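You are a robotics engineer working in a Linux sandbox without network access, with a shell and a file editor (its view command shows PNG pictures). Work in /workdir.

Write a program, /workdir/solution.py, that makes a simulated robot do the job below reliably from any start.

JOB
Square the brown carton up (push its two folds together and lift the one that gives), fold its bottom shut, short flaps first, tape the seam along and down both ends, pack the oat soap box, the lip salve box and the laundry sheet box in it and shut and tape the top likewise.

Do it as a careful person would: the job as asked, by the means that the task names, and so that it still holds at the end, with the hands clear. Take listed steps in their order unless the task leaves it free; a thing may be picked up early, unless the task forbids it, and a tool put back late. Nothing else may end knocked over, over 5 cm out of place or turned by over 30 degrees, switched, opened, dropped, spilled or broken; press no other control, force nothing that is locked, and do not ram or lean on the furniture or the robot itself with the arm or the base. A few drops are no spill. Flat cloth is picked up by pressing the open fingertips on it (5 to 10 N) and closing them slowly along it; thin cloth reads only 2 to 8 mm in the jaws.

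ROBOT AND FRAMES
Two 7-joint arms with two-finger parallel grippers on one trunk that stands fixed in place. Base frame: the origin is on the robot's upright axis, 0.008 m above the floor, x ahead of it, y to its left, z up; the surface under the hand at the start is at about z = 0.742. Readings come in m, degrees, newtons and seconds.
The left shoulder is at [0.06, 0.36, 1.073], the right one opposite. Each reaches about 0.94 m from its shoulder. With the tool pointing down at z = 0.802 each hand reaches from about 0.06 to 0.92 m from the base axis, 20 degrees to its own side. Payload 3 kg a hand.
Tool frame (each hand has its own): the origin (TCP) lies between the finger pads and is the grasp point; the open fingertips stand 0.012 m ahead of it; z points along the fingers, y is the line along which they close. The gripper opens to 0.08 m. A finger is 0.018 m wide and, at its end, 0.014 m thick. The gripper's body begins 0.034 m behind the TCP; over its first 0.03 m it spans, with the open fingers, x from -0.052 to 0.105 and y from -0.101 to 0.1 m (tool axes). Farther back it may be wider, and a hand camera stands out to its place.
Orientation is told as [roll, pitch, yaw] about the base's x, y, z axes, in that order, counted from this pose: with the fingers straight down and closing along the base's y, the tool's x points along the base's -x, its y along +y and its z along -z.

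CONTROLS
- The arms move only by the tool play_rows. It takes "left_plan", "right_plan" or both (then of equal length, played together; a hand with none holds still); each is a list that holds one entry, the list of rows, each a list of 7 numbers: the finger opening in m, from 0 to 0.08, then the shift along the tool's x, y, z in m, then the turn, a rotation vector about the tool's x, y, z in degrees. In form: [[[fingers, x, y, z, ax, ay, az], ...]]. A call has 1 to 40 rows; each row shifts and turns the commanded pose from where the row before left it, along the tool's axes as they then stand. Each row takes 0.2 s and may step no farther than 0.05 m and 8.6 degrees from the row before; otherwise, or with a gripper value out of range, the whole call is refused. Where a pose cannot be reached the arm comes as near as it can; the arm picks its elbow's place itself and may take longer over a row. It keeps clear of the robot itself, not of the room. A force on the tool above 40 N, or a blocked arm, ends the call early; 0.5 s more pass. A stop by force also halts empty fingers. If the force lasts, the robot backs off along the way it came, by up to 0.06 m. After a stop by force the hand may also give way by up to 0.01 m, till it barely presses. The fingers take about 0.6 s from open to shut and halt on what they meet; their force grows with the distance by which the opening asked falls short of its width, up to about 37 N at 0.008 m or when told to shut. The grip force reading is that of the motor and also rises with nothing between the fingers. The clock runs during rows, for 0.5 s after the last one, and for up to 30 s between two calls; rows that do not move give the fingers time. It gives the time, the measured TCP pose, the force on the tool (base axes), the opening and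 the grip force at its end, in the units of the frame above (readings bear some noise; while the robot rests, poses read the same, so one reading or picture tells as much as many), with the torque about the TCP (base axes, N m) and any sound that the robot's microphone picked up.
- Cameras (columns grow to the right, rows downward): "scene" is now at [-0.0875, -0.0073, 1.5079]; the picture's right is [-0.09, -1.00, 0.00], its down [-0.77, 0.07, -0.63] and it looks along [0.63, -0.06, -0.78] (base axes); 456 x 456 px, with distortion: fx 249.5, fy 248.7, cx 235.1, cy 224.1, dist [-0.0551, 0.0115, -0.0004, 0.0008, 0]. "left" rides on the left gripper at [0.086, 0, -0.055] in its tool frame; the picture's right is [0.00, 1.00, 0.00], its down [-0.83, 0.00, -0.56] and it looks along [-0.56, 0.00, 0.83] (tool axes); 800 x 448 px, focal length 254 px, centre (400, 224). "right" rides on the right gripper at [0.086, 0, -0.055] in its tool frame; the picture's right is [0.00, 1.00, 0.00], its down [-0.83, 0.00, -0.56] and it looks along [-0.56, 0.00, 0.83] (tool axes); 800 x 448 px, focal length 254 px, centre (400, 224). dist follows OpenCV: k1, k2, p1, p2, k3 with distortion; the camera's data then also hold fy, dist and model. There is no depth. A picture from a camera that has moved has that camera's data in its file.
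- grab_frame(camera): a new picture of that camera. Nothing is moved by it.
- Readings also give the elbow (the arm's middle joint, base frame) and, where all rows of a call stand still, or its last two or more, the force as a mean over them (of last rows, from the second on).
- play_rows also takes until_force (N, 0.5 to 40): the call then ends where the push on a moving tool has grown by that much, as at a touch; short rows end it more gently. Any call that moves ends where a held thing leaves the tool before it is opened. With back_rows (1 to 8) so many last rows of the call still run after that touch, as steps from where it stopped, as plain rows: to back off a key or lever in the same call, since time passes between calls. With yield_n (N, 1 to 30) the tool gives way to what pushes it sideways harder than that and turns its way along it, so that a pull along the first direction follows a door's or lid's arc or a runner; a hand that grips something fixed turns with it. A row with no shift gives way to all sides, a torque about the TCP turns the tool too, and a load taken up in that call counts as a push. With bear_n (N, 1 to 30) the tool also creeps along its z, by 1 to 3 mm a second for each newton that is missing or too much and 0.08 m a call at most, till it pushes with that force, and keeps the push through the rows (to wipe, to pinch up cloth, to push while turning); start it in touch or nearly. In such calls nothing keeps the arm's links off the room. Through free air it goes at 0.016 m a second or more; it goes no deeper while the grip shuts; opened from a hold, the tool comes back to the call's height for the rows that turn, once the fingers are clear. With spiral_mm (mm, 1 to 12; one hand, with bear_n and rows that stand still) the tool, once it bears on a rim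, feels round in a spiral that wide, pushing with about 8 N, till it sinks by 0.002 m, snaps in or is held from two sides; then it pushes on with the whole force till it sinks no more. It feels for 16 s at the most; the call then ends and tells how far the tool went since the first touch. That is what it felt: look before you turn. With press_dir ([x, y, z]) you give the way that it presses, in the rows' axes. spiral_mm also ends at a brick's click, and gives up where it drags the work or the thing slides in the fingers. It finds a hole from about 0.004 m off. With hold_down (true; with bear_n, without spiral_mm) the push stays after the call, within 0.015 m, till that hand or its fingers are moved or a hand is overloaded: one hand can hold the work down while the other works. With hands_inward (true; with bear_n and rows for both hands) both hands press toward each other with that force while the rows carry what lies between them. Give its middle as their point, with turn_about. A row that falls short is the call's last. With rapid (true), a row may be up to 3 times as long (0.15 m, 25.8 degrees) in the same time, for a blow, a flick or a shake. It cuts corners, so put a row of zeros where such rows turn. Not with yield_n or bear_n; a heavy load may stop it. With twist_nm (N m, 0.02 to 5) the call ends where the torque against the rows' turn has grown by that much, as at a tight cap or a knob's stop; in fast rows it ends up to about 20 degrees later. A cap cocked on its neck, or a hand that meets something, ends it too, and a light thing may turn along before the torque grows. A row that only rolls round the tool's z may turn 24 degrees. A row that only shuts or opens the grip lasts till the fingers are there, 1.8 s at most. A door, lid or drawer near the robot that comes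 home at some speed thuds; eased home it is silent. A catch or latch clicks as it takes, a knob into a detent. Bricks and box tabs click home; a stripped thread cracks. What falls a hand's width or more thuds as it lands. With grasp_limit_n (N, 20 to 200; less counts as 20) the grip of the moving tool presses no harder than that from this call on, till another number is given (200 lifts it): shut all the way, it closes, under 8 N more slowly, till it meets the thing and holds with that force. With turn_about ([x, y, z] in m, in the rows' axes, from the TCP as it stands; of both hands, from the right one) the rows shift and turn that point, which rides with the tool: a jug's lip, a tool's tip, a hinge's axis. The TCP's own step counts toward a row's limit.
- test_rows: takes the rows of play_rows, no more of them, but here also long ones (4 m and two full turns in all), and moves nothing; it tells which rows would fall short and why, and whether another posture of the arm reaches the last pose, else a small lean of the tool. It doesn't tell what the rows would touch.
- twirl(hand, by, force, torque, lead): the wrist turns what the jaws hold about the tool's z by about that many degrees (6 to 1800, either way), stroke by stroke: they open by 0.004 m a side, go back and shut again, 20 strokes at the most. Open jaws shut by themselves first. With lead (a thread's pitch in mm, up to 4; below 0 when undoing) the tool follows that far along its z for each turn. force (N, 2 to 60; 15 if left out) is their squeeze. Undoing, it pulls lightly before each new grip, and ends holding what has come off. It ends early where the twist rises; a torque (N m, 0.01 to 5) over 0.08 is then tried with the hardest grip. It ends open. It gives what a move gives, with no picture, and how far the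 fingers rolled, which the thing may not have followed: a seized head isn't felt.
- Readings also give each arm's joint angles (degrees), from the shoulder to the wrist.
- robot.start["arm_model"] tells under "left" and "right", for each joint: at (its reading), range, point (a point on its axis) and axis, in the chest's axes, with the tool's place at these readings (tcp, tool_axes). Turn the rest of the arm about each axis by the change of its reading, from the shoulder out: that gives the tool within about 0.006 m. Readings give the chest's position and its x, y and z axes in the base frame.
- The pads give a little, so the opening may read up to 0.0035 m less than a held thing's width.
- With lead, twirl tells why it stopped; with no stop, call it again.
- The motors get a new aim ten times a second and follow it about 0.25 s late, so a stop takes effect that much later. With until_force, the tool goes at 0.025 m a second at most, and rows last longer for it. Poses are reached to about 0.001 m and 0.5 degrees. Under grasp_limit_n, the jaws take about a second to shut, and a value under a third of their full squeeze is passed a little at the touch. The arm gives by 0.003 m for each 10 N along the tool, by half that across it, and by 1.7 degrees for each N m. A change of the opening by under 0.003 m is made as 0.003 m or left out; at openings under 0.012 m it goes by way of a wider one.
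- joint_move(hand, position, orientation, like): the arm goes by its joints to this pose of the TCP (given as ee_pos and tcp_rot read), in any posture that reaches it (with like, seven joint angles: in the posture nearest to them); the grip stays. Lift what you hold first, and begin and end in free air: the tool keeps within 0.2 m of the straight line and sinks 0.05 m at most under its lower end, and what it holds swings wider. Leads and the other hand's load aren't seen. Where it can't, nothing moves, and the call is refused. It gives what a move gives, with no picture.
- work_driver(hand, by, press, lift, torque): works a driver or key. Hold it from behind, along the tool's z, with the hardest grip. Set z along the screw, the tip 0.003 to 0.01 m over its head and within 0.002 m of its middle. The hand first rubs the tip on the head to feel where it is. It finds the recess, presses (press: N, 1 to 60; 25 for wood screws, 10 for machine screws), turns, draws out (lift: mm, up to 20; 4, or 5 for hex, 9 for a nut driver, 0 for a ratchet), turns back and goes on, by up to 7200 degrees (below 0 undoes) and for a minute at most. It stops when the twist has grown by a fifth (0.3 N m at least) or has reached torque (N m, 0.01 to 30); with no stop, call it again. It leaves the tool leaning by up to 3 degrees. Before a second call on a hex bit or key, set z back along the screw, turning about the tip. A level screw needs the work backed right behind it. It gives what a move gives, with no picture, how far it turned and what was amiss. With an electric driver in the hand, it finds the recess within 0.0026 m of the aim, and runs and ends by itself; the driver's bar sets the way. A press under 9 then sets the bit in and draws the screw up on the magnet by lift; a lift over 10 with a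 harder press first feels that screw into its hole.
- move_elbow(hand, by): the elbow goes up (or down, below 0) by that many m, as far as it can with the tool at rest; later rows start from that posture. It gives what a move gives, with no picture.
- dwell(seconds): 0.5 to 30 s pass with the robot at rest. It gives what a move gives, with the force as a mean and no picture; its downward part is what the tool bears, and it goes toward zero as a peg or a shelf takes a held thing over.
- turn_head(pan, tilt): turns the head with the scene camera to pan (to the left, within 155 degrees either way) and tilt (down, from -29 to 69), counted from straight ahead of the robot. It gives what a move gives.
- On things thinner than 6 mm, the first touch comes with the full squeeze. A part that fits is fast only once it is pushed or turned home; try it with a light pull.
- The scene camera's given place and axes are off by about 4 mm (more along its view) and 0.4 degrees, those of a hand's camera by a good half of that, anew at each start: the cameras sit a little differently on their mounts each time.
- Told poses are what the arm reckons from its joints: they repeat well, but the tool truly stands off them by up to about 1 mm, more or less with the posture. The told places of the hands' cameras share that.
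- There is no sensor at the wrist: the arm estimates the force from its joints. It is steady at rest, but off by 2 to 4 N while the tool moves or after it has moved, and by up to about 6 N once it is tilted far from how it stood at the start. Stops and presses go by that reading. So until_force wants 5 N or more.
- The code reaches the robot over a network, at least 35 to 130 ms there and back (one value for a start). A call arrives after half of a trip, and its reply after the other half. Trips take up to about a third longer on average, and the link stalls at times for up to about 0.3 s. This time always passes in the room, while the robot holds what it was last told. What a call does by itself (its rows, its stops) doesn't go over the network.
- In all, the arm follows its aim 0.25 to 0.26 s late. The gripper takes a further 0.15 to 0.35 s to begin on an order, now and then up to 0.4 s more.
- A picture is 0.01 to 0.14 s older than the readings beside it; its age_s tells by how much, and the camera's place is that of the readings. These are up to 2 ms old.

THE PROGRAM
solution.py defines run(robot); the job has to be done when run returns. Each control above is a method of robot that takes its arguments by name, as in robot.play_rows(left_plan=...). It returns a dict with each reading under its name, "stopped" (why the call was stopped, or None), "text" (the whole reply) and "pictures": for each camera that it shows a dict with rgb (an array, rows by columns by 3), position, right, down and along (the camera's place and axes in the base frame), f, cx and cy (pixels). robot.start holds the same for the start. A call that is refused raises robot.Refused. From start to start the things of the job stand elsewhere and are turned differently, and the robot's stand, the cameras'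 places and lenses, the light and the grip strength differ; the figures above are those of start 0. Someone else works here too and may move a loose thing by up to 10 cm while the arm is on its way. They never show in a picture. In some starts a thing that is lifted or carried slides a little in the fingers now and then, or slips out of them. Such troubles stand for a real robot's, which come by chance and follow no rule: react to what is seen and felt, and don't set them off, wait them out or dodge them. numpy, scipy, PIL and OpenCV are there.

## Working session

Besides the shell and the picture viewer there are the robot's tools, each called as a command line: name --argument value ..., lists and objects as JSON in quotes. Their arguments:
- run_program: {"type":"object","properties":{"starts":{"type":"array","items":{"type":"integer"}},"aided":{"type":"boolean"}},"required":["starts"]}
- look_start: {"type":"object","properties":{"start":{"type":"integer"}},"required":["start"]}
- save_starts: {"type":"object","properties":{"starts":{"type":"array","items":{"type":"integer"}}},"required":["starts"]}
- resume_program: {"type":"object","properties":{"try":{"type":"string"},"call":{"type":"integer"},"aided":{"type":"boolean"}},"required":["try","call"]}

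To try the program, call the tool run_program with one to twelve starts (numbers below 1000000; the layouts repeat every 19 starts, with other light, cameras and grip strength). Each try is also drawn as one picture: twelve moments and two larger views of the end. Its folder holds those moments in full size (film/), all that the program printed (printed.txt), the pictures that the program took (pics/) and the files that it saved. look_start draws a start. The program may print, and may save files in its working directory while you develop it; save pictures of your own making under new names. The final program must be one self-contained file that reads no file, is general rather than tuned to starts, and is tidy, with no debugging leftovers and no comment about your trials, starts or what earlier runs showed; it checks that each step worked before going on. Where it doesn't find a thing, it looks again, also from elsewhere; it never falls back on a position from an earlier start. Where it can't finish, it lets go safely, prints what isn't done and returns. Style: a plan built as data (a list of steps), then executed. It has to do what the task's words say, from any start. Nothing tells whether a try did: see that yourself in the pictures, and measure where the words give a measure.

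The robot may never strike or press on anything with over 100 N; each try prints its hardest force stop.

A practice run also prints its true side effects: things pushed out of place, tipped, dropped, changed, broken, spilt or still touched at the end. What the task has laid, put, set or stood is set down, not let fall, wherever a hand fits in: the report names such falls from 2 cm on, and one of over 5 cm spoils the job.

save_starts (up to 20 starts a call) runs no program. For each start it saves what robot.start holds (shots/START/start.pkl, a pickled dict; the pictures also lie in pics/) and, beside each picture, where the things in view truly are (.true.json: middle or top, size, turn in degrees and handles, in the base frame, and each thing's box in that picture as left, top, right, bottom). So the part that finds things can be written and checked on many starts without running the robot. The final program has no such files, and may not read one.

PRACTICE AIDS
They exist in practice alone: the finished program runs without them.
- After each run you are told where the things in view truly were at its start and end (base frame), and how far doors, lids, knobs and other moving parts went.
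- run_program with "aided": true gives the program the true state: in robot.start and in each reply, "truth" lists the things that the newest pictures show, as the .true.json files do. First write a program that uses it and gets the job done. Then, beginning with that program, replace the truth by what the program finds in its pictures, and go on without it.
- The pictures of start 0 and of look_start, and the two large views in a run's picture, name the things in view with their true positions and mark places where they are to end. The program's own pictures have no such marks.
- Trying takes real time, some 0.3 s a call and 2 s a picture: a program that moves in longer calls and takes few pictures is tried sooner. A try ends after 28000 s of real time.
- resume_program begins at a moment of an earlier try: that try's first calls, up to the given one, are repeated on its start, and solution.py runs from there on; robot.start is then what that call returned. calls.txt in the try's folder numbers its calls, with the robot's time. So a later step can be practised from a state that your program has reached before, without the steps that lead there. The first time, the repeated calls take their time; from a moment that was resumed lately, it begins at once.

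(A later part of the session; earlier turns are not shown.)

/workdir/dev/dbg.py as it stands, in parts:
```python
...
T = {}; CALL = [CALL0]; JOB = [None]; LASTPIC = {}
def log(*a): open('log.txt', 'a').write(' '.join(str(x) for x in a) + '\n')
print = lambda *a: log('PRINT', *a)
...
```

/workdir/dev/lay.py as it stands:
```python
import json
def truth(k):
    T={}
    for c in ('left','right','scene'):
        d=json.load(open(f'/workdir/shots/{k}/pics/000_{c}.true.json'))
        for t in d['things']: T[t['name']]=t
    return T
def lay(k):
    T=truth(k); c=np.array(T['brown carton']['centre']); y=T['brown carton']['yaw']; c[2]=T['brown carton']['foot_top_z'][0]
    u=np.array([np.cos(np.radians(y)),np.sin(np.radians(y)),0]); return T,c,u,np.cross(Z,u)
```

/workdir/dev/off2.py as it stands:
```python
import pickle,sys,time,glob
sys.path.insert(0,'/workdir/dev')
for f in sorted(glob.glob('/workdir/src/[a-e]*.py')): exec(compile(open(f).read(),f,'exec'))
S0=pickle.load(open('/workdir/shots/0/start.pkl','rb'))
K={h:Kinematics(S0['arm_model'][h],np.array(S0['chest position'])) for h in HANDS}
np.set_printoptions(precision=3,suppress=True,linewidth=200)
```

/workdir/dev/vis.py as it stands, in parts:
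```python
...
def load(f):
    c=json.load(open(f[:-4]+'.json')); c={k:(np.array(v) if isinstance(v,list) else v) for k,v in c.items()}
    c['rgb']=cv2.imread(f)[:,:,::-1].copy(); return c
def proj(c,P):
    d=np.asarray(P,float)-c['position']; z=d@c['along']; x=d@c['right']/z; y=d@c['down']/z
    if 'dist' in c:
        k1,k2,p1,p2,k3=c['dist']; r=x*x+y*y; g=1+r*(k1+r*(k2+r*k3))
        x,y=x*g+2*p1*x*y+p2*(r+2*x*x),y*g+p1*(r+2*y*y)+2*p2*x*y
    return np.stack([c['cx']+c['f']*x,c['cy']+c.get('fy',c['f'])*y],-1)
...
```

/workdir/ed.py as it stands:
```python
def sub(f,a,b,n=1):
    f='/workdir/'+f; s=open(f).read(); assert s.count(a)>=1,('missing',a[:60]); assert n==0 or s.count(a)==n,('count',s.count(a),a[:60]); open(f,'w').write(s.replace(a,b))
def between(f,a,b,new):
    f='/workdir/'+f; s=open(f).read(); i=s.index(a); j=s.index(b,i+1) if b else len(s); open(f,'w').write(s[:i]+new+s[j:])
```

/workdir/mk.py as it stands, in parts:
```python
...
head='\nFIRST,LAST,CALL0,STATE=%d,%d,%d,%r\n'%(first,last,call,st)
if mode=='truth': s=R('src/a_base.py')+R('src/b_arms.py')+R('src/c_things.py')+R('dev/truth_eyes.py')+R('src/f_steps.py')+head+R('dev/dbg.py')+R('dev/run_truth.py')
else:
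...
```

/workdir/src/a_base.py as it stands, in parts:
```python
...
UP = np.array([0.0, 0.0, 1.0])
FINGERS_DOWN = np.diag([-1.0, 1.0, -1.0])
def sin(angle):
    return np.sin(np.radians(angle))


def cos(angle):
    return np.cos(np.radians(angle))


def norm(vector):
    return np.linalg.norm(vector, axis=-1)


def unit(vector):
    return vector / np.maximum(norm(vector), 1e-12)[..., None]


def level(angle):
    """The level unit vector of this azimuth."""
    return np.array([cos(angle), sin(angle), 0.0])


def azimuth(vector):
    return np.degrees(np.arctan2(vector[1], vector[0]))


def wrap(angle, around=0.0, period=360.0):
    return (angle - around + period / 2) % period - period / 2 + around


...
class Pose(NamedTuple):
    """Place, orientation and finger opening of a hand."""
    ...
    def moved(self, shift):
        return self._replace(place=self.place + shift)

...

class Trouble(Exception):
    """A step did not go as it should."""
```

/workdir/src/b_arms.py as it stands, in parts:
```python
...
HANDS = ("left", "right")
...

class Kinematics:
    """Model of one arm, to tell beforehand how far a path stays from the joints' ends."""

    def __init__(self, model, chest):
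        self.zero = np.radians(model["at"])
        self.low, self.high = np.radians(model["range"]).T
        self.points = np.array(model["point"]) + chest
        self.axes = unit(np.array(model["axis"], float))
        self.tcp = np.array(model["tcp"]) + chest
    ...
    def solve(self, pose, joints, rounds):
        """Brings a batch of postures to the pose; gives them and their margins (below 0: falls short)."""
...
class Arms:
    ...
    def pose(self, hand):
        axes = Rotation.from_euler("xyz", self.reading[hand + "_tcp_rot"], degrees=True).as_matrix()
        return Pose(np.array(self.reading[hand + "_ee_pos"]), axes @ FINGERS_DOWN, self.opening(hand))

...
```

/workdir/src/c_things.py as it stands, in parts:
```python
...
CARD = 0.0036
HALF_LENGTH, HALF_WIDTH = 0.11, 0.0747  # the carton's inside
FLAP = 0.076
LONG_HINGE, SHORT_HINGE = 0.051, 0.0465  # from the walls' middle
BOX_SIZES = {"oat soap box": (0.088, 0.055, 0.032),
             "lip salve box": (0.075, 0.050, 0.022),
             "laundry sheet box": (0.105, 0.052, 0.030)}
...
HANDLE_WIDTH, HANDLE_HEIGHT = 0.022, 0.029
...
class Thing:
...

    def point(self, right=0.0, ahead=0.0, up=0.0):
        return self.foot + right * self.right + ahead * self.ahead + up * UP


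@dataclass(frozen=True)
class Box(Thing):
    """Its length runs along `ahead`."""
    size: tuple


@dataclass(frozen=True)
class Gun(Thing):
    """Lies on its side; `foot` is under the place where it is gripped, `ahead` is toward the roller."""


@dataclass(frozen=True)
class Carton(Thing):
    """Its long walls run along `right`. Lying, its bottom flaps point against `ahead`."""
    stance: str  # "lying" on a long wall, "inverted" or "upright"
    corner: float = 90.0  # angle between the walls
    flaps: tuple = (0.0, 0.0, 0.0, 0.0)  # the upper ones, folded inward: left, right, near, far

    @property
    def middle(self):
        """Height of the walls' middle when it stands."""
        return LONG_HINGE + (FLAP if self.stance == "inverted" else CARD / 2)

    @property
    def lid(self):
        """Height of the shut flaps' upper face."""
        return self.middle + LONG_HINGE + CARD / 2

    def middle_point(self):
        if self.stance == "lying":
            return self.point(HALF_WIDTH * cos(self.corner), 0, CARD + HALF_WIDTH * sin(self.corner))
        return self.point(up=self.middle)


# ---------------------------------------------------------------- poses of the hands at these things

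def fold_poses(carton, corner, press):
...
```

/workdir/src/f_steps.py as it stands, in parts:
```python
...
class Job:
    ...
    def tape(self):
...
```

```bash
cd /workdir && rm -f m.png; python3 - <<'E'
import sys,glob; sys.path.insert(0,'dev')
from vis import *
Z=np.array([0,0,1.]); exec(open('dev/lay.py').read())
ims=[]
for k in (1,2,5,7,8,10,12,13,14,16,17,18):
    d=json.load(open(f'shots/{k}/pics/000_left.true.json')); T=truth(k); c=load(f'shots/{k}/pics/000_left.png')
    uv=proj(c,T['toiletries tray']['centre']).astype(int); im=cv2.copyMakeBorder(c['rgb'][:,:,::-1],300,300,300,300,0)
    ims.append(cv2.resize(im[uv[1]+180:uv[1]+420,uv[0]+170:uv[0]+430],None,fx=1.5,fy=1.2))
cv2.imwrite('m.png',np.vstack([np.hstack(ims[i:i+4]) for i in range(0,12,4)]))
import pickle; S=pickle.load(open('shots/0/start.pkl','rb')); print({k:(v if k!='rgb' else (v.shape,v.dtype)) for k,v in S['pictures']['scene'].items()}); print(S['pictures']['left'].keys())
E
```

```text
{'position': array([-0.0875, -0.0073,  1.5079]), 'right': array([-0.0947, -0.9955,  0.    ]), 'down': array([-0.7734,  0.0735, -0.6297]), 'along': array([ 0.6268, -0.0596, -0.7769]), 'f': 249.5, 'cx': 235.1, 'cy': 224.1, 'fy': 248.7, 'dist': array([-0.0551,  0.0115, -0.0004,  0.0008,  0.    ]), 'model': 'radial', 'age_s': 0.031, 'rgb': ((456, 456, 3), dtype('uint8'))}
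dict_keys(['position', 'right', 'down', 'along', 'f', 'cx', 'cy', 'age_s', 'rgb'])
```

View /workdir/m.png

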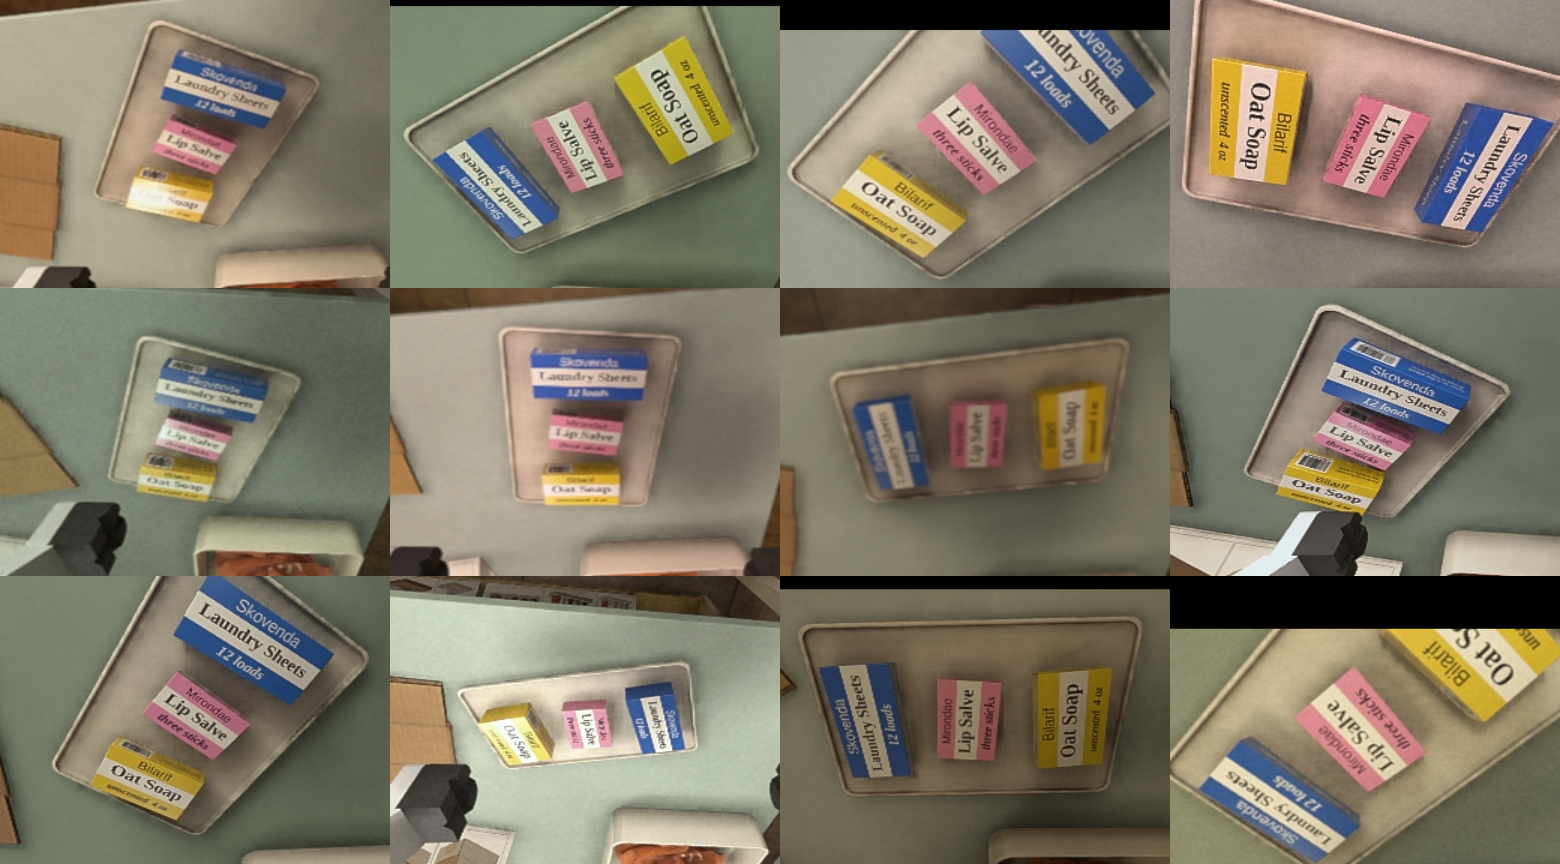

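save_starts --starts '[19,20,21,22,23,24,25,26,27,28,29,30,31,32,33,34,35,36,37]'

```text
shots/19: start.pkl, pics/000_scene.true.json, pics/000_right.true.json, pics/000_left.true.json
shots/20: start.pkl, pics/000_scene.true.json, pics/000_right.true.json, pics/000_left.true.json
shots/21: start.pkl, pics/000_scene.true.json, pics/000_right.true.json, pics/000_left.true.json
shots/22: start.pkl, pics/000_scene.true.json, pics/000_right.true.json, pics/000_left.true.json
shots/23: start.pkl, pics/000_scene.true.json, pics/000_right.true.json, pics/000_left.true.json
shots/24: start.pkl, pics/000_scene.true.json, pics/000_right.true.json, pics/000_left.true.json
shots/25: start.pkl, pics/000_scene.true.json, pics/000_right.true.json, pics/000_left.true.json
shots/26: start.pkl, pics/000_scene.true.json, pics/000_right.true.json, pics/000_left.true.json
shots/27: start.pkl, pics/000_scene.true.json, pics/000_right.true.json, pics/000_left.true.json
shots/28: start.pkl, pics/000_scene.true.json, pics/000_right.true.json, pics/000_left.true.json
shots/29: start.pkl, pics/000_scene.true.json, pics/000_right.true.json, pics/000_left.true.json
shots/30: start.pkl, pics/000_scene.true.json, pics/000_right.true.json, pics/000_left.true.json
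shots/31: start.pkl, pics/000_scene.true.json, pics/000_right.true.json, pics/000_left.true.json
shots/32: start.pkl, pics/000_scene.true.json, pics/000_right.true.json, pics/000_left.true.json
shots/33: start.pkl, pics/000_scene.true.json, pics/000_right.true.json, pics/000_left.true.json
shots/34: start.pkl, pics/000_scene.true.json, pics/000_right.true.json, pics/000_left.true.json
shots/35: start.pkl, pics/000_scene.true.json, pics/000_right.true.json, pics/000_left.true.json
shots/36: start.pkl, pics/000_scene.true.json, pics/000_right.true.json, pics/000_left.true.json
shots/37: start.pkl, pics/000_scene.true.json, pics/000_right.true.json, pics/000_left.true.json
```

```bash
cd /workdir && cat > dev/tr.py <<'E'
import json
def truth(k):
    T={}
    for c in ('left','right','scene'):
        for t in json.load(open(f'/workdir/shots/{k}/pics/000_{c}.true.json'))['things']: T[t['name']]=t
    return T
def things(k):
    T=truth(k); zt=T['toiletries tray']['foot_top_z'][0]; o={'zt':zt}
    if 'brown carton' in T: g=T['brown carton']; o['carton']=Carton(np.array([*g['centre'][:2],zt]),g['yaw']+90,'lying',2.0)
    else:
        l,b=np.array(T['brown carton left wall']['centre']),np.array(T['brown carton back wall']['centre']); u=unit((b-l)*[1,1,0]); o['carton']=Carton(np.array([*(l+0.0353*u)[:2],zt]),azimuth(u)+90,'lying',2.0)
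    if 'red tape gun' in T: g=T['red tape gun']; p=np.array(g['handles'][0])+0.056*level(g['yaw']); p[2]=zt; o['gun']=Gun(p,g['yaw'])
    for n in BOX_SIZES:
        if n in T: g=T[n]; o[n]=Box(np.array([*g['centre'][:2],g['foot_top_z'][0]]),g['yaw'],BOX_SIZES[n])
    return o
def shot(k): return pickle.load(open(f'/workdir/shots/{k}/start.pkl','rb'))
E
cat > dev/e15.py <<'E'
exec(open('dev/off2.py').read()); exec(open('dev/tr.py').read())
from vis import proj
from collections import defaultdict
D=defaultdict(list); rng=np.random.default_rng(0); U=lambda a,b:rng.uniform(a,b)
for k in range(38):
    o=things(k); S=shot(k); c=o['carton']; P={'carton':[c.point(U(-.1,.25),U(-.12,.12),0.01) for _ in range(80)],'table':[c.point(U(-.14,-.125),U(-.1,.1)) for _ in range(40)],
      'floor':[np.array([U(.3,.5),U(-.4,.4),0]) for _ in range(40)]}
    for n in BOX_SIZES:
        if n in o: b=o[n]; P[n]=[b.point(rng.choice([-1,1])*b.size[1]*U(.3,.44),b.size[0]*U(-.45,.45),b.size[2]) for _ in range(60)]
    if 'gun' in o:
        g=o['gun']; P['red']=[g.point(U(-.005,.005),U(-.11,0),0.044) for _ in range(30)]; P['roll']=[g.point(-0.026,0.075,0.053)+0.047*level(U(0,360)) for _ in range(40)]
    if k>=19:
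        o0=things(k-19); print('%d:%.0f'%(k,1000*norm((o0['carton'].foot-c.foot)[:2])),end=' ')
    for cn,cam in S['pictures'].items():
        hsv=cv2.cvtColor(cam['rgb'].astype(np.float32)/255,cv2.COLOR_RGB2HSV); hsv[...,0]=wrap(hsv[...,0],100)
        for n,p in P.items():
            uv=proj(cam,np.array(p)).astype(int); ok=(uv>=0).all(1)&(uv<hsv.shape[1::-1]).all(1)
            if ok.mean()>0.6: D[n].append((*np.median(hsv[uv[ok,1],uv[ok,0]],0),k))
print()
for n,v in D.items():
    v=np.array(v); print(n,len(v),*['%s %s'%(a,np.percentile(v[:,i],[0,3,15,50,85,97,100]).round(2 if i else 0)) for i,a in enumerate('HSV')],sep='  ')
E
python3 dev/e15.py
```

```text
19:0 20:0 21:1 22:0 23:0 24:0 25:0 26:0 27:0 Traceback (most recent call last):
  File "/workdir/dev/e15.py", line 6, in <module>
    o=things(k); S=shot(k); c=o['carton']; P={'carton':[c.point(U(-.1,.25),U(-.12,.12),0.01) for _ in range(80)],'table':[c.point(U(-.14,-.125),U(-.1,.1)) for _ in range(40)],
      ~~~~~~^^^
  File "<string>", line 8, in things
KeyError: 'toiletries tray'
```

```bash
cd /workdir && python3 - <<'E'
from ed import *
sub('dev/tr.py',"zt=T['toiletries tray']['foot_top_z'][0]","zt=next(T[n]['foot_top_z'][0] for n in ('toiletries tray','brown carton','red tape gun') if n in T)")
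E
python3 dev/e15.py
```

```text
19:0 20:0 21:1 22:0 23:0 24:0 25:0 26:0 27:0 28:0 29:0 30:0 31:0 32:0 33:0 34:0 35:0 36:0 37:0 
carton  108  H [20. 23. 26. 30. 33. 37. 40.]  S [0.33 0.44 0.48 0.53 0.59 0.63 0.66]  V [0.35 0.4  0.44 0.51 0.59 0.63 0.65]
table  109  H [ 11.  26.  39.  57.  83.  98. 169.]  S [0.04 0.06 0.11 0.17 0.23 0.27 0.36]  V [0.39 0.42 0.48 0.56 0.68 0.74 0.84]
floor  91  H [-5.  4. 14. 28. 46. 72. 81.]  S [0.06 0.1  0.14 0.28 0.48 0.57 0.6 ]  V [0.15 0.18 0.23 0.3  0.54 0.69 0.72]
oat soap box  102  H [27. 37. 39. 45. 48. 51. 54.]  S [0.24 0.35 0.56 0.7  0.81 0.87 0.9 ]  V [0.45 0.54 0.63 0.75 0.91 0.96 1.  ]
lip salve box  104  H [-33. -22. -15.  -7.   2.   7.  14.]  S [0.18 0.23 0.3  0.37 0.43 0.46 0.48]  V [0.42 0.5  0.56 0.71 0.83 0.93 1.  ]
laundry sheet box  103  H [-14.  75. 214. 219. 226. 232. 239.]  S [0.08 0.12 0.22 0.44 0.61 0.66 0.71]  V [0.28 0.35 0.41 0.5  0.64 0.72 0.83]
red  39  H [-1. -1.  1.  4.  8. 12. 18.]  S [0.38 0.62 0.67 0.73 0.77 0.8  0.81]  V [0.32 0.33 0.41 0.53 0.65 0.74 0.8 ]
roll  41  H [20. 23. 25. 27. 30. 33. 36.]  S [0.6  0.61 0.68 0.76 0.83 0.86 0.9 ]  V [0.38 0.38 0.42 0.5  0.58 0.66 0.84]
```

```bash
cd /workdir && python3 - <<'E'
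from ed import *
sub('src/a_base.py','''class Trouble(Exception):''','''# A shape is an array of blocks; a block is its middle and the three vectors from there to its faces.
CORNERS = np.array([(1, *signs) for signs in product((-1, 1), repeat=3)], float)


def within(shape, points):
    """Each point in the axes of each block, and the blocks' half sizes."""
    return (points - shape[:, :1]) @ unit(shape[:, 1:]).transpose(0, 2, 1), norm(shape[:, 1:])[:, None]


def edge_points(shape, spacing):
    """Points along the blocks' edges: the block's index, the weights of its four rows, the edge's axis."""
    index, weights, axis = [], [], []
    for (i, block), k in product(enumerate(shape), (1, 2, 3)):
        count = max(1, round(2 * norm(block[k]) / spacing))
        along = np.repeat(CORNERS[CORNERS[:, k] > 0], count, 0)
        along[:, k] = np.tile((2 * np.arange(count) + 1) / count - 1, 4)
        weights.append(along)
        index += [i] * len(along)
        axis += [k] * len(along)
    return np.array(index), np.vstack(weights), np.array(axis)


def points_of(shape, index, weights):
    return np.einsum("nk,nkd->nd", weights, shape[index])


class Trouble(Exception):''')
sub('src/b_arms.py','''class Kinematics:''','''def hand_shape(pose):
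    """Fingertips, finger links, palm, motor, the wrist's grip, wrist and, last, the camera."""
    side = pose.opening / 2
    parts = [((0, sign * (side + 0.007), -0.002), (0.009, 0.007, 0.014)) for sign in (-1, 1)]
    parts += [((0, sign * (side + 0.017), -0.026), (0.011, 0.015, 0.012)) for sign in (-1, 1)]
    parts += [((0, 0, -0.07), (0.028, 0.102, 0.036)), ((-0.04, 0, -0.065), (0.012, 0.03, 0.018)),
              ((-0.055, 0, -0.13), (0.033, 0.03, 0.02)), ((0, 0, -0.2), (0.046, 0.046, 0.094)),
              ((0.087, 0, -0.075), (0.018, 0.024, 0.025))]
    return np.array([[pose.place + pose.axes @ middle, *(pose.axes * half).T] for middle, half in parts])


class Kinematics:''')
between('src/c_things.py','    def point(self, right=0.0','# ---------------------------------------------------------------- poses','''    def point(self, right=0.0, ahead=0.0, up=0.0):
        return self.foot + right * self.right + ahead * self.ahead + up * UP

    def block(self, middle, size, twist=0):
        axes = np.array([level(self.heading + twist - 90), level(self.heading + twist), UP])
        return [self.point(*middle), *(axes * np.array(size)[:, None] / 2)]

    def varied(self, change):
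        """The thing moved by x, y, z and turned."""
        return replace(self, foot=self.foot + change[:3], heading=self.heading + change[3])


@dataclass(frozen=True)
class Box(Thing):
    size: tuple  # along `ahead`, along `right`, upward

    def shape(self):
        length, width, height = self.size
        return np.array([self.block((0, 0, height / 2), (width, length, height))])


@dataclass(frozen=True)
class Gun(Thing):
    """Lies on its side; `foot` is under the place where it is gripped, `ahead` is toward the roller."""

    def shape(self):
        """Its handle and its roll of tape."""
        roll = [self.block((-0.026, 0.075, 0.029), (0.108, 0.029, 0.048), twist) for twist in range(0, 180, 30)]
        return np.array([self.block((0, -0.051, HANDLE_HEIGHT), (HANDLE_WIDTH, 0.13, 0.03)), *roll])

    def nose(self):
        return np.array([self.block((0.01, 0.155, 0.029), (0.03, 0.09, 0.058), -45)])


@dataclass(frozen=True)
class Carton(Thing):
    """Its long walls run along `right`. Lying, its bottom flaps point against `ahead`."""
    stance: str  # "lying" on a long wall, "inverted" or "upright"
    corner: float = 90.0  # angle between the walls
    flaps: tuple = (0.0, 0.0, 0.0, 0.0)  # the upper ones, folded inward: left, right, near, far

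    @property
    def middle(self):
        """Height of the walls' middle when it stands."""
        return LONG_HINGE + (FLAP if self.stance == "inverted" else CARD / 2)

    @property
    def lid(self):
        """Height of the shut flaps' upper face."""
        return self.middle + LONG_HINGE + CARD / 2

    def middle_point(self):
        if self.stance == "lying":
            return self.point(HALF_WIDTH * cos(self.corner), 0, CARD + HALF_WIDTH * sin(self.corner))
        return self.point(up=self.middle)

    def shape(self):
        """For each side its wall, its upper and its lower flap."""
        u, centre = self.right, self.middle_point()
        tube, across = (-self.ahead, UP) if self.stance == "lying" else (UP, self.ahead)
        short, end = u * cos(self.corner) + across * sin(self.corner), u * sin(self.corner) - across * cos(self.corner)
        sides = [(sign * HALF_LENGTH * u, sign * end, HALF_WIDTH * short, SHORT_HINGE) for sign in (-1, 1)]
        sides += [(sign * HALF_WIDTH * short, sign * across, HALF_LENGTH * u, LONG_HINGE) for sign in (-1, 1)]
        blocks = []
        for (offset, out, span, hinge), upper in zip(sides, self.flaps):
            wall = centre + offset + CARD / 2 * out
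            blocks.append([wall, span, hinge * tube, CARD / 2 * out])
            for way, angle in ((tube, upper), (-tube, 90 if self.stance == "upright" else 0)):
                half = FLAP / 2 * (way * cos(angle) - out * sin(angle))
                blocks.append([wall + hinge * way + half, span, half, CARD / 2 * (out * cos(angle) + way * sin(angle))])
        return np.array(blocks)

    def varied(self, change):
        """Further entries of `change` are for the corner and the flaps."""
        return replace(super().varied(change), corner=self.corner + change[4], flaps=tuple(self.flaps + change[5:]))


''')
E
cat > src/d_eyes.py <<'E'
# ---------------------------------------------------------------- seeing

class Colour(NamedTuple):
    """Hue and saturation, each as the four corners of a trapezoid."""
    hue: tuple
    saturation: tuple


BROWN = Colour((8, 20, 38, 50), (0.2, 0.5, 1.0, 1.1))
RED = Colour((-20, -8, 12, 20), (0.42, 0.62, 1.0, 1.1))
RED_TO_ORANGE = Colour((-20, -8, 34, 42), (0.42, 0.7, 1.0, 1.1))
BOX_COLOURS = {"oat soap box": Colour((32, 42, 58, 68), (0.35, 0.7, 1.0, 1.1)),
               "lip salve box": Colour((-55, -40, 2, 16), (0.15, 0.3, 0.52, 0.66)),
               "laundry sheet box": Colour((190, 205, 238, 255), (0.15, 0.42, 1.0, 1.1))}


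class View:
    """A picture with its camera's data; what the hands hide is left out."""

    def __init__(self, picture, hands):
        self.place = np.array(picture["position"])
        self.axes = np.array([picture["right"], picture["down"], picture["along"]])
        self.focal = np.array([picture["f"], picture.get("fy", picture["f"])])
        self.centre = np.array([picture["cx"], picture["cy"]]) - 0.5
        self.lens = picture.get("dist", np.zeros(5))
        rgb = cv2.GaussianBlur(picture["rgb"].astype(np.float32), (0, 0), 0.8)
        self.hsv = cv2.cvtColor(rgb / 255, cv2.COLOR_RGB2HSV)
        red, green, blue = np.log(rgb + 15).transpose(2, 0, 1)
        self.tones = np.dstack([(red + green + blue) / 3, 2.5 * (red - green), 2.5 * (green - blue)])
        self.clear = np.ones(rgb.shape[:2], np.uint8)
        for corners in CORNERS @ hands:
            if self.depth(corners).min() > 0.02:
                cv2.fillConvexPoly(self.clear, cv2.convexHull(self.project(corners).astype(np.int32)), 0)
        self.clear = cv2.erode(self.clear, np.ones((21, 21), np.uint8), borderValue=0)
        self.matches = {}

    def depth(self, points):
        return (points - self.place) @ self.axes[2]

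    def project(self, points):
        local = (points - self.place) @ self.axes.T
        flat = np.clip(local[..., :2] / np.maximum(local[..., 2:], 0.01), -6, 6)
        radius = np.minimum((flat ** 2).sum(-1, keepdims=True), 3)
        return self.centre + self.focal * flat * (1 + radius * (self.lens[0] + radius * self.lens[1]))

    @staticmethod
    def sample(image, pixels):
        """Values of an image at a two-dimensional array of pixels."""
        return cv2.remap(image, pixels.astype(np.float32), None, cv2.INTER_LINEAR)

    def match(self, colour):
        """How well each pixel has this colour, from 0 to 1."""
        if colour not in self.matches:
            hue, saturation, value = self.hsv.transpose(2, 0, 1)
            self.matches[colour] = (np.interp(wrap(hue, colour.hue[1]), colour.hue, [0, 1, 1, 0])
                                    * np.interp(saturation, colour.saturation, [0, 1, 1, 0])
                                    * np.interp(value, [0.05, 0.3], [0, 1])).astype(np.float32)
        return self.matches[colour]

    def tally(self, shape, colour):
        """Of the shape's silhouette and of a band round it: how much has the colour, how much is in view."""
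        pixels = self.project(CORNERS @ shape) / 2
        low, high = pixels.min((0, 1)), pixels.max((0, 1))
        band = int(np.clip(0.06 * norm(high - low), 2, 10))
        left, top = np.maximum(low.astype(int) - band, 0)
        right, bottom = np.maximum(high.astype(int) + band + 2, 0)
        window = np.s_[2 * top:2 * bottom:2, 2 * left:2 * right:2]
        clear, match = self.clear[window], self.match(colour)[window]
        if not clear.size or self.depth(shape[:, 0]).max() < 0.03:
            return np.zeros((2, 2))
        inside = np.zeros(clear.shape, np.uint8)
        for corners in ((pixels - (left, top)) * 16).astype(np.int32):
            cv2.fillConvexPoly(inside, cv2.convexHull(corners), 1, shift=4)
        around = cv2.dilate(inside, np.ones((2 * band + 1,) * 2, np.uint8)) - inside
        return np.array([(match[mask].sum(), mask.sum()) for mask in (inside & clear > 0, around & clear > 0)])

    def edges(self, shape):
        """The points of the blocks' outlines that are in view: index, weights, pixel, and the normal there."""
        index, weights, axis = edge_points(shape, 0.012)
        points, along = points_of(shape, index, weights), shape[index, axis]
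        facing = np.sign(np.einsum("nkd,nd->nk", shape[index, 1:], self.place - points) * weights[:, 1:])
        facing[np.arange(len(axis)), axis - 1] = 0
        keep = (facing.sum(1) == 0) & (norm(along) > CARD)
        index, weights, points, along = index[keep], weights[keep], points[keep], unit(along[keep])
        (ends, half), (eye, _) = within(shape, points), within(shape, self.place[None])
        limits = np.array([(sign * (half + 0.001) - eye) / (ends - eye + 1e-12) for sign in (-1, 1)])
        enter, leave = limits.min(0).max(-1), limits.max(0).min(-1)
        hidden = (enter < np.minimum(leave, 1)) & (leave > 0) & (np.arange(len(shape))[:, None] != index)
        pixels = self.project(points)
        normals = unit(self.project(points + 0.001 * along) - pixels)[:, ::-1] * [1, -1]
        keep = ~hidden.any(0) & (self.depth(points) > 0.03) & (self.sample(self.clear, pixels[None])[0] > 0)
        return index[keep], weights[keep], pixels[keep], normals[keep]

    def steps(self, pixels, normals, reach):
        """Strength of the picture's edges at whole pixels along each normal, out to `reach` either way."""
        if not len(pixels):
            return np.zeros((0, 2 * reach + 1))
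        line = pixels[:, None] + np.arange(-reach - 1, reach + 2)[:, None] * normals[:, None]
        aside = normals[:, None, ::-1] * [1, -1]
        tones = sum(self.sample(self.tones, line + offset * aside) for offset in (-2, 0, 2)) / 3
        return norm(tones[:, 2:] - tones[:, :-2])


def contrast(views, shape, colour):
    """How much more of the colour lies within the shape's silhouette than round it."""
    (inside, area), (around, band) = sum(view.tally(shape, colour) for view in views)
    return inside / (area + 5) - around / (band + 1)


def climb(views, thing, colour, steps):
    """Shifts the thing by ever smaller steps to where its silhouette fits best."""
    best = contrast(views, thing.shape(), colour)
    for scale in (1, 0.4, 0.15):
        moves = [sign * scale * move for move in np.diag(steps) if move.any() for sign in (-1, 1)]
        for _ in range(8):
            before = best
            for move in moves:
                other = thing.varied(move)
                score = contrast(views, other.shape(), colour)
                if score > best:
                    thing, best = other, score
            if best < before + 0.002:
                break
    return thing


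def edge_support(views, thing):
    """For each point of the outline that is in view, how clearly the pictures show an edge there."""
    shape = thing.shape()
    steps = np.vstack([view.steps(*view.edges(shape)[2:], 4) for view in views])
    peak = steps[:, 3:6].max(1)
    return np.clip(peak / 0.15, 0, 1) * (peak / (steps.max(1) + 1e-6)) ** 2


def refine(views, thing, spread, reaches=(7, 5, 3, 3)):
    """Fits the outline to the pictures' edges; `spread` tells how unsure each figure of the thing is."""
    freedoms = np.array([move for move in np.diag(spread) if move.any()])
    first, change = thing, np.zeros(len(freedoms))
    for reach in reaches:
        shape, nudged = thing.shape(), [thing.varied(0.01 * move).shape() for move in freedoms]
        offsets = np.arange(-reach, reach + 1)
        slopes, misses, trusts = [], [], []
        for view in views:
            index, weights, pixels, normals = view.edges(shape)
            steps = view.steps(pixels, normals, reach + 1)
            crests = (steps[:, 1:-1] >= steps[:, :-2]) & (steps[:, 1:-1] > steps[:, 2:])
            best = np.argmax(steps[:, 1:-1] * crests * np.exp(-(offsets / reach) ** 2), 1)
            rows = np.arange(len(best))
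            before, peak, after = (steps[rows, best + k] for k in range(3))
            misses.append(offsets[best] + np.clip((after - before) / (4 * peak - 2 * (after + before) + 1e-6), -1, 1))
            trusts.append(np.clip(peak / 0.3, 0, 1) ** 2 * crests[rows, best])
            slopes.append([100 * ((view.project(points_of(other, index, weights)) - pixels) * normals).sum(1)
                           for other in nudged])
        slope, trust = np.hstack(slopes), np.hstack(trusts)
        miss = np.hstack(misses) + change @ slope
        for _ in range(5):
            weighted = slope * trust / (1 + (3 * (miss - change @ slope) / reach) ** 2)
            change = np.linalg.solve(weighted @ slope.T + 4 * np.eye(len(change)), weighted @ miss)
        thing = first.varied(change @ freedoms)
    return thing


def blobs(views, colour, middle, reach, size):
    """The likeliest places, level with `middle` and within `reach` of it, of a patch of this colour and size."""
    ticks = np.arange(-reach, reach, 0.008)
    grid = middle + np.stack(np.meshgrid(ticks, ticks, [0]), -1)[:, :, 0]
    seen = [view.sample(view.clear, view.project(grid)) * (view.depth(grid) > 0.03) for view in views]
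    match = sum(view.sample(view.match(colour), view.project(grid)) * clear for view, clear in zip(views, seen))
    match = match / np.maximum(sum(seen), 1)
    patch = ndimage.gaussian_filter(match, size / 0.03) - 0.5 * ndimage.gaussian_filter(match, size / 0.012)
    peaks = (patch == ndimage.maximum_filter(patch, 7)) & (patch > max(0.03, 0.4 * patch.max()))
    return grid[peaks][np.argsort(-patch[peaks])][:4]


E
cat > dev/e16.py <<'E'
exec(open('dev/off2.py').read()); exec(open('dev/tr.py').read()); exec(open('dev/draw.py').read())
rng=np.random.default_rng(0); E={}
for k in range(38):
    o=things(k); S=shot(k); V=views_of(S,S['pictures'])
    for n in ('carton','gun',*BOX_SIZES):
        if n not in o: continue
        t=o[n]; col={'carton':BROWN,'gun':RED_TO_ORANGE,**BOX_COLOURS}[n]; pad=[0]*5*(n=='carton')
        for cn in ('left','right','scene','both'):
            vs=[V[cn]] if cn!='both' else [V['left'],V['right']]
            if cn=='both' and n!='carton': continue
            if min(v.sample(v.clear,v.project(CORNERS@t.shape())).mean() for v in vs)<(0.9 if n!='carton' else 0.6): continue
            s=0.02 if n=='carton' else 0.008
            g=t.varied(np.array([*rng.normal(0,s,2),0,rng.normal(0,8)]+pad))
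            a=climb(vs,g,col,[s,s,0,8]+pad); b=refine(vs,a,[.01,.01,0,5]+pad)
            e=(b.foot-t.foot)*1000
            E.setdefault((n,cn),[]).append((norm(a.foot-t.foot)*1000,e@t.right,e@t.ahead,norm(e),b.heading-t.heading,contrast(vs,b.shape(),col),edge_support(vs,b).mean(),k))
for key,v in sorted(E.items()):
    v=np.array(v); print('%-28s n%2d climb %.1f/%.1f fit mean %.1f %.1f rms %.1f max %.1f(%d) ang %.1f/%.1f con %.2f/%.2f sup %.2f/%.2f'%(' '.join(key),len(v),v[:,0].mean(),v[:,0].max(),v[:,1].mean(),v[:,2].mean(),np.sqrt((v[:,3]**2).mean()),v[:,3].max(),v[v[:,3].argmax(),7],v[:,4].std(),abs(v[:,4]).max(),v[:,5].mean(),v[:,5].min(),v[:,6].mean(),v[:,6].min()))
E
cat > dev/draw.py <<'E'
def pose_of(r,h): return Pose(np.array(r[h+'_ee_pos']),Rotation.from_euler('xyz',r[h+'_tcp_rot'],degrees=True).as_matrix()@FINGERS_DOWN,r[h+'_width'])
def views_of(r,pics):
    hands=np.vstack([hand_shape(pose_of(r,h)) for h in HANDS]); V={c:View(p,hands) for c,p in pics.items()}
    for c in V: V[c].rgb=pics[c]['rgb']
    return V
def draw(v,ths,size=400,crop=True,cols=((0,255,0),(255,0,255),(0,255,255))):
    im=v.rgb[:,:,::-1].copy(); im[v.clear==0]=im[v.clear==0]*0.7+np.array([60,0,0])
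    H,W=im.shape[:2]
    if crop:
        p=np.clip(v.project(CORNERS@ths[0].shape()).reshape(-1,2),0,[W,H]); c=(p.min(0)+p.max(0))/2; r=max((p.max(0)-p.min(0)).max()*0.62,20); s=size/2/r; o=c-r; out=(size,size)
    else: s=size/H; o=np.zeros(2); out=(int(W*s),size)
    im=cv2.warpAffine(im,np.array([[s,0,-o[0]*s],[0,s,-o[1]*s]]),out,flags=cv2.INTER_CUBIC)
    for t,col in zip(ths,cols):
        for q in v.edges(t.shape())[2]: cv2.circle(im,tuple(((q-o)*s*16).astype(int)),16,col,-1,cv2.LINE_AA,4)
    return im
def sheet(ims,n,f='m.png'):
    h=max(i.shape[0] for i in ims); w=max(i.shape[1] for i in ims); ims=[cv2.copyMakeBorder(i,0,h-i.shape[0],0,w-i.shape[1],0) for i in ims]
    ims+=[ims[0]*0]*(-len(ims)%n); cv2.imwrite(f,np.vstack([np.hstack(ims[i:i+n]) for i in range(0,len(ims),n)]))
E
export OMP_NUM_THREADS=1 OPENBLAS_NUM_THREADS=1; time python3 dev/e16.py
```

```text
carton both                  n27 climb 3.3/7.8 fit mean 2.1 0.3 rms 3.5 max 6.2(4) ang 0.5/2.0 con 0.88/0.62 sup 0.80/0.63
carton left                  n28 climb 4.6/13.4 fit mean 1.1 -0.0 rms 5.3 max 15.6(12) ang 0.4/1.5 con 0.87/0.40 sup 0.87/0.68
carton right                 n37 climb 4.4/9.4 fit mean 2.3 1.8 rms 4.2 max 8.1(26) ang 0.3/0.7 con 0.90/0.60 sup 0.88/0.69
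carton scene                 n38 climb 10.5/27.3 fit mean 1.2 -0.4 rms 10.3 max 23.0(34) ang 0.4/1.3 con 0.81/0.48 sup 0.99/0.88
gun right                    n13 climb 4.9/8.7 fit mean 1.8 2.6 rms 5.2 max 8.5(5) ang 0.7/1.3 con 0.81/0.68 sup 0.80/0.67
gun scene                    n11 climb 13.3/37.1 fit mean 4.7 3.7 rms 13.0 max 30.6(31) ang 1.3/2.6 con 0.67/0.56 sup 0.94/0.90
laundry sheet box left       n36 climb 5.1/27.9 fit mean -0.3 0.1 rms 7.4 max 35.1(8) ang 4.4/25.0 con 0.38/0.08 sup 0.88/0.47
laundry sheet box right      n21 climb 6.7/27.5 fit mean 1.2 -0.3 rms 8.9 max 31.5(4) ang 1.4/5.3 con 0.50/0.26 sup 0.95/0.62
laundry sheet box scene      n31 climb 10.3/19.2 fit mean 0.4 -0.3 rms 9.6 max 20.0(34) ang 4.9/12.1 con 0.29/0.13 sup 0.96/0.84
lip salve box left           n38 climb 4.0/27.2 fit mean -0.6 0.3 rms 4.9 max 21.3(13) ang 4.7/29.1 con 0.52/0.17 sup 0.93/0.64
lip salve box right          n27 climb 6.1/28.5 fit mean 1.2 -0.2 rms 8.4 max 34.2(30) ang 2.1/8.9 con 0.58/0.19 sup 0.92/0.67
lip salve box scene          n33 climb 8.1/21.2 fit mean 0.3 -0.1 rms 9.0 max 19.9(20) ang 5.7/12.3 con 0.45/0.20 sup 0.88/0.64
oat soap box left            n34 climb 4.5/39.6 fit mean 1.1 -0.6 rms 8.5 max 39.9(4) ang 4.7/27.3 con 0.41/0.17 sup 0.92/0.46
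oat soap box right           n22 climb 4.6/9.0 fit mean 0.9 0.4 rms 4.7 max 8.1(26) ang 1.2/4.2 con 0.58/0.31 sup 0.94/0.77
oat soap box scene           n34 climb 8.6/17.9 fit mean 1.2 -0.4 rms 9.7 max 20.5(14) ang 4.3/11.7 con 0.35/0.08 sup 0.94/0.82
real	0m11.550s
user	0m10.659s
sys	0m0.368s
```

```bash
cd /workdir && cat > dev/e17.py <<'E'
exec(open('dev/off2.py').read()); exec(open('dev/tr.py').read()); exec(open('dev/draw.py').read())
ims=[]
for k in (5,13):
    o=things(k); S=shot(k); V=views_of(S,S['pictures']); v=V['right']
    ims.append(draw(v,[refine([v],o['carton'],[.01,.01,.01,5,0,0,0,0,0]),refine([v],o['gun'],[.01,.01,.01,5])],448,False))
for k in (7,12):
    S=shot(k); ims.append(cv2.resize(S['pictures']['left']['rgb'][280:448,150:450,::-1],(800,448),interpolation=cv2.INTER_CUBIC))
sheet(ims,2)
E
python3 dev/e17.py
```

```text
(no output)
```

View /workdir/m.png

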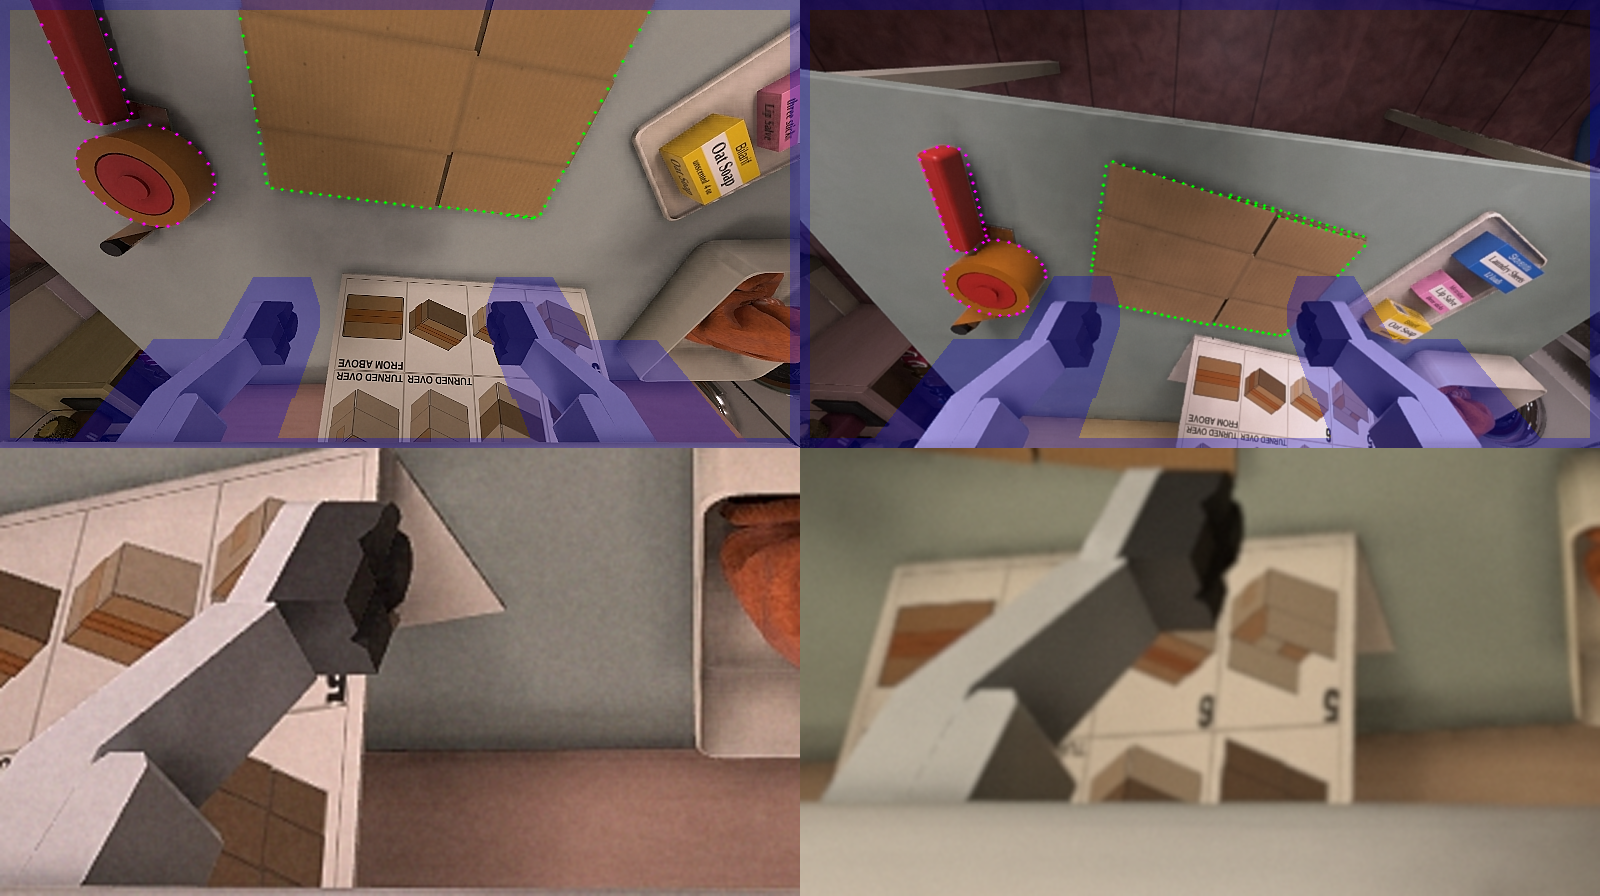

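```bash
cd /workdir && python3 - <<'E'
from ed import *
sub('src/d_eyes.py','''    """Hue and saturation, each as the four corners of a trapezoid."""
    hue: tuple
    saturation: tuple
''','''    """Hue, saturation and brightness, each as the four corners of a trapezoid."""
    hue: tuple
    saturation: tuple
    value: tuple = (0.05, 0.3, 1.0, 1.1)
''')
sub('src/d_eyes.py','np.interp(value, [0.05, 0.3], [0, 1])','np.interp(value, colour.value, [0, 1, 1, 0])')
sub('src/d_eyes.py','RED = Colour((-20, -8, 12, 20), (0.42, 0.62, 1.0, 1.1))\n','DARK = Colour((-181, -180, 180, 181), (-0.1, 0.0, 1.0, 1.1), (-0.1, 0.0, 0.12, 0.45))\n')
sub('src/d_eyes.py','wrap(hue, colour.hue[1])','wrap(hue, np.mean(colour.hue))')
sub('src/d_eyes.py','class View:','''class Pads(NamedTuple):
    """The dark pads of a hand's fingertips."""
    hand: Pose

    def shape(self):
        place, axes, opening = self.hand
        return np.array([[place + axes @ [0, sign * (opening / 2 + PAD[0]), PAD[1]], *(axes * PAD[2:]).T]
                         for sign in (-1, 1)])

    def varied(self, change):
        return Pads(self.hand.moved(change))


class View:''')
sub('src/d_eyes.py','''        index, weights, axis = edge_points(shape, 0.012)
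''','''        spacing = min(0.012, norm(shape[:, 1:]).max() / 6)
        index, weights, axis = edge_points(shape, spacing)
''')
sub('src/d_eyes.py','(norm(along) > CARD)','(norm(along) > spacing / 3)')
E
cat > dev/e18.py <<'E'
exec(open('dev/off2.py').read()); exec(open('dev/tr.py').read()); exec(open('dev/draw.py').read())
PAD=np.array([0.004,0.002,0.009,0.004,0.010])
class P2(NamedTuple):
    hand:Pose; p:np.ndarray
    def shape(s):
        place,axes,o=s.hand; return np.array([[place+axes@[0,g*(o/2+s.p[0]),s.p[1]],*(axes*s.p[2:]).T] for g in (-1,1)])
    def varied(s,c): return P2(s.hand.moved(c[:3]),s.p+[0,0,*c[3:]])
R=[];ims=[]
for k in range(38):
    S=shot(k); V=views_of(S,S['pictures'])
    for h in HANDS:
        v=V[h]; v.clear[:]=1; p=pose_of(S,h); a=climb([v],Pads(p),DARK,[.003]*3); b=refine([v],P2(a.hand,PAD),[.003]*3+[.001]*3,(5,3,3,3))
        R.append([*(p.axes.T@(b.hand.place-p.place)*1000),*b.p[2:]*1000,contrast([v],b.shape(),DARK),edge_support([v],b).mean()])
        if k%3==0 and h=='left' and k<36: v.rgb=np.clip(v.rgb*1.6,0,255).astype(np.uint8); ims.append(draw(v,[b],1344,False)[820:1180,660:1060])
R=np.array(R); print(R.mean(0),R.std(0),R.min(0),R.max(0),sep='\n'); sheet(ims,4)
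E
python3 dev/e18.py
```

```text
[ 0.891 -1.083  0.271  9.241  3.966  8.732  0.579  0.848]
[2.431 1.588 2.346 0.338 0.259 0.307 0.1   0.048]
[-9.331 -4.705 -5.196  7.497  3.303  8.06   0.307  0.628]
[ 6.309  3.664  5.822 10.496  5.229 10.277  0.736  0.932]
```

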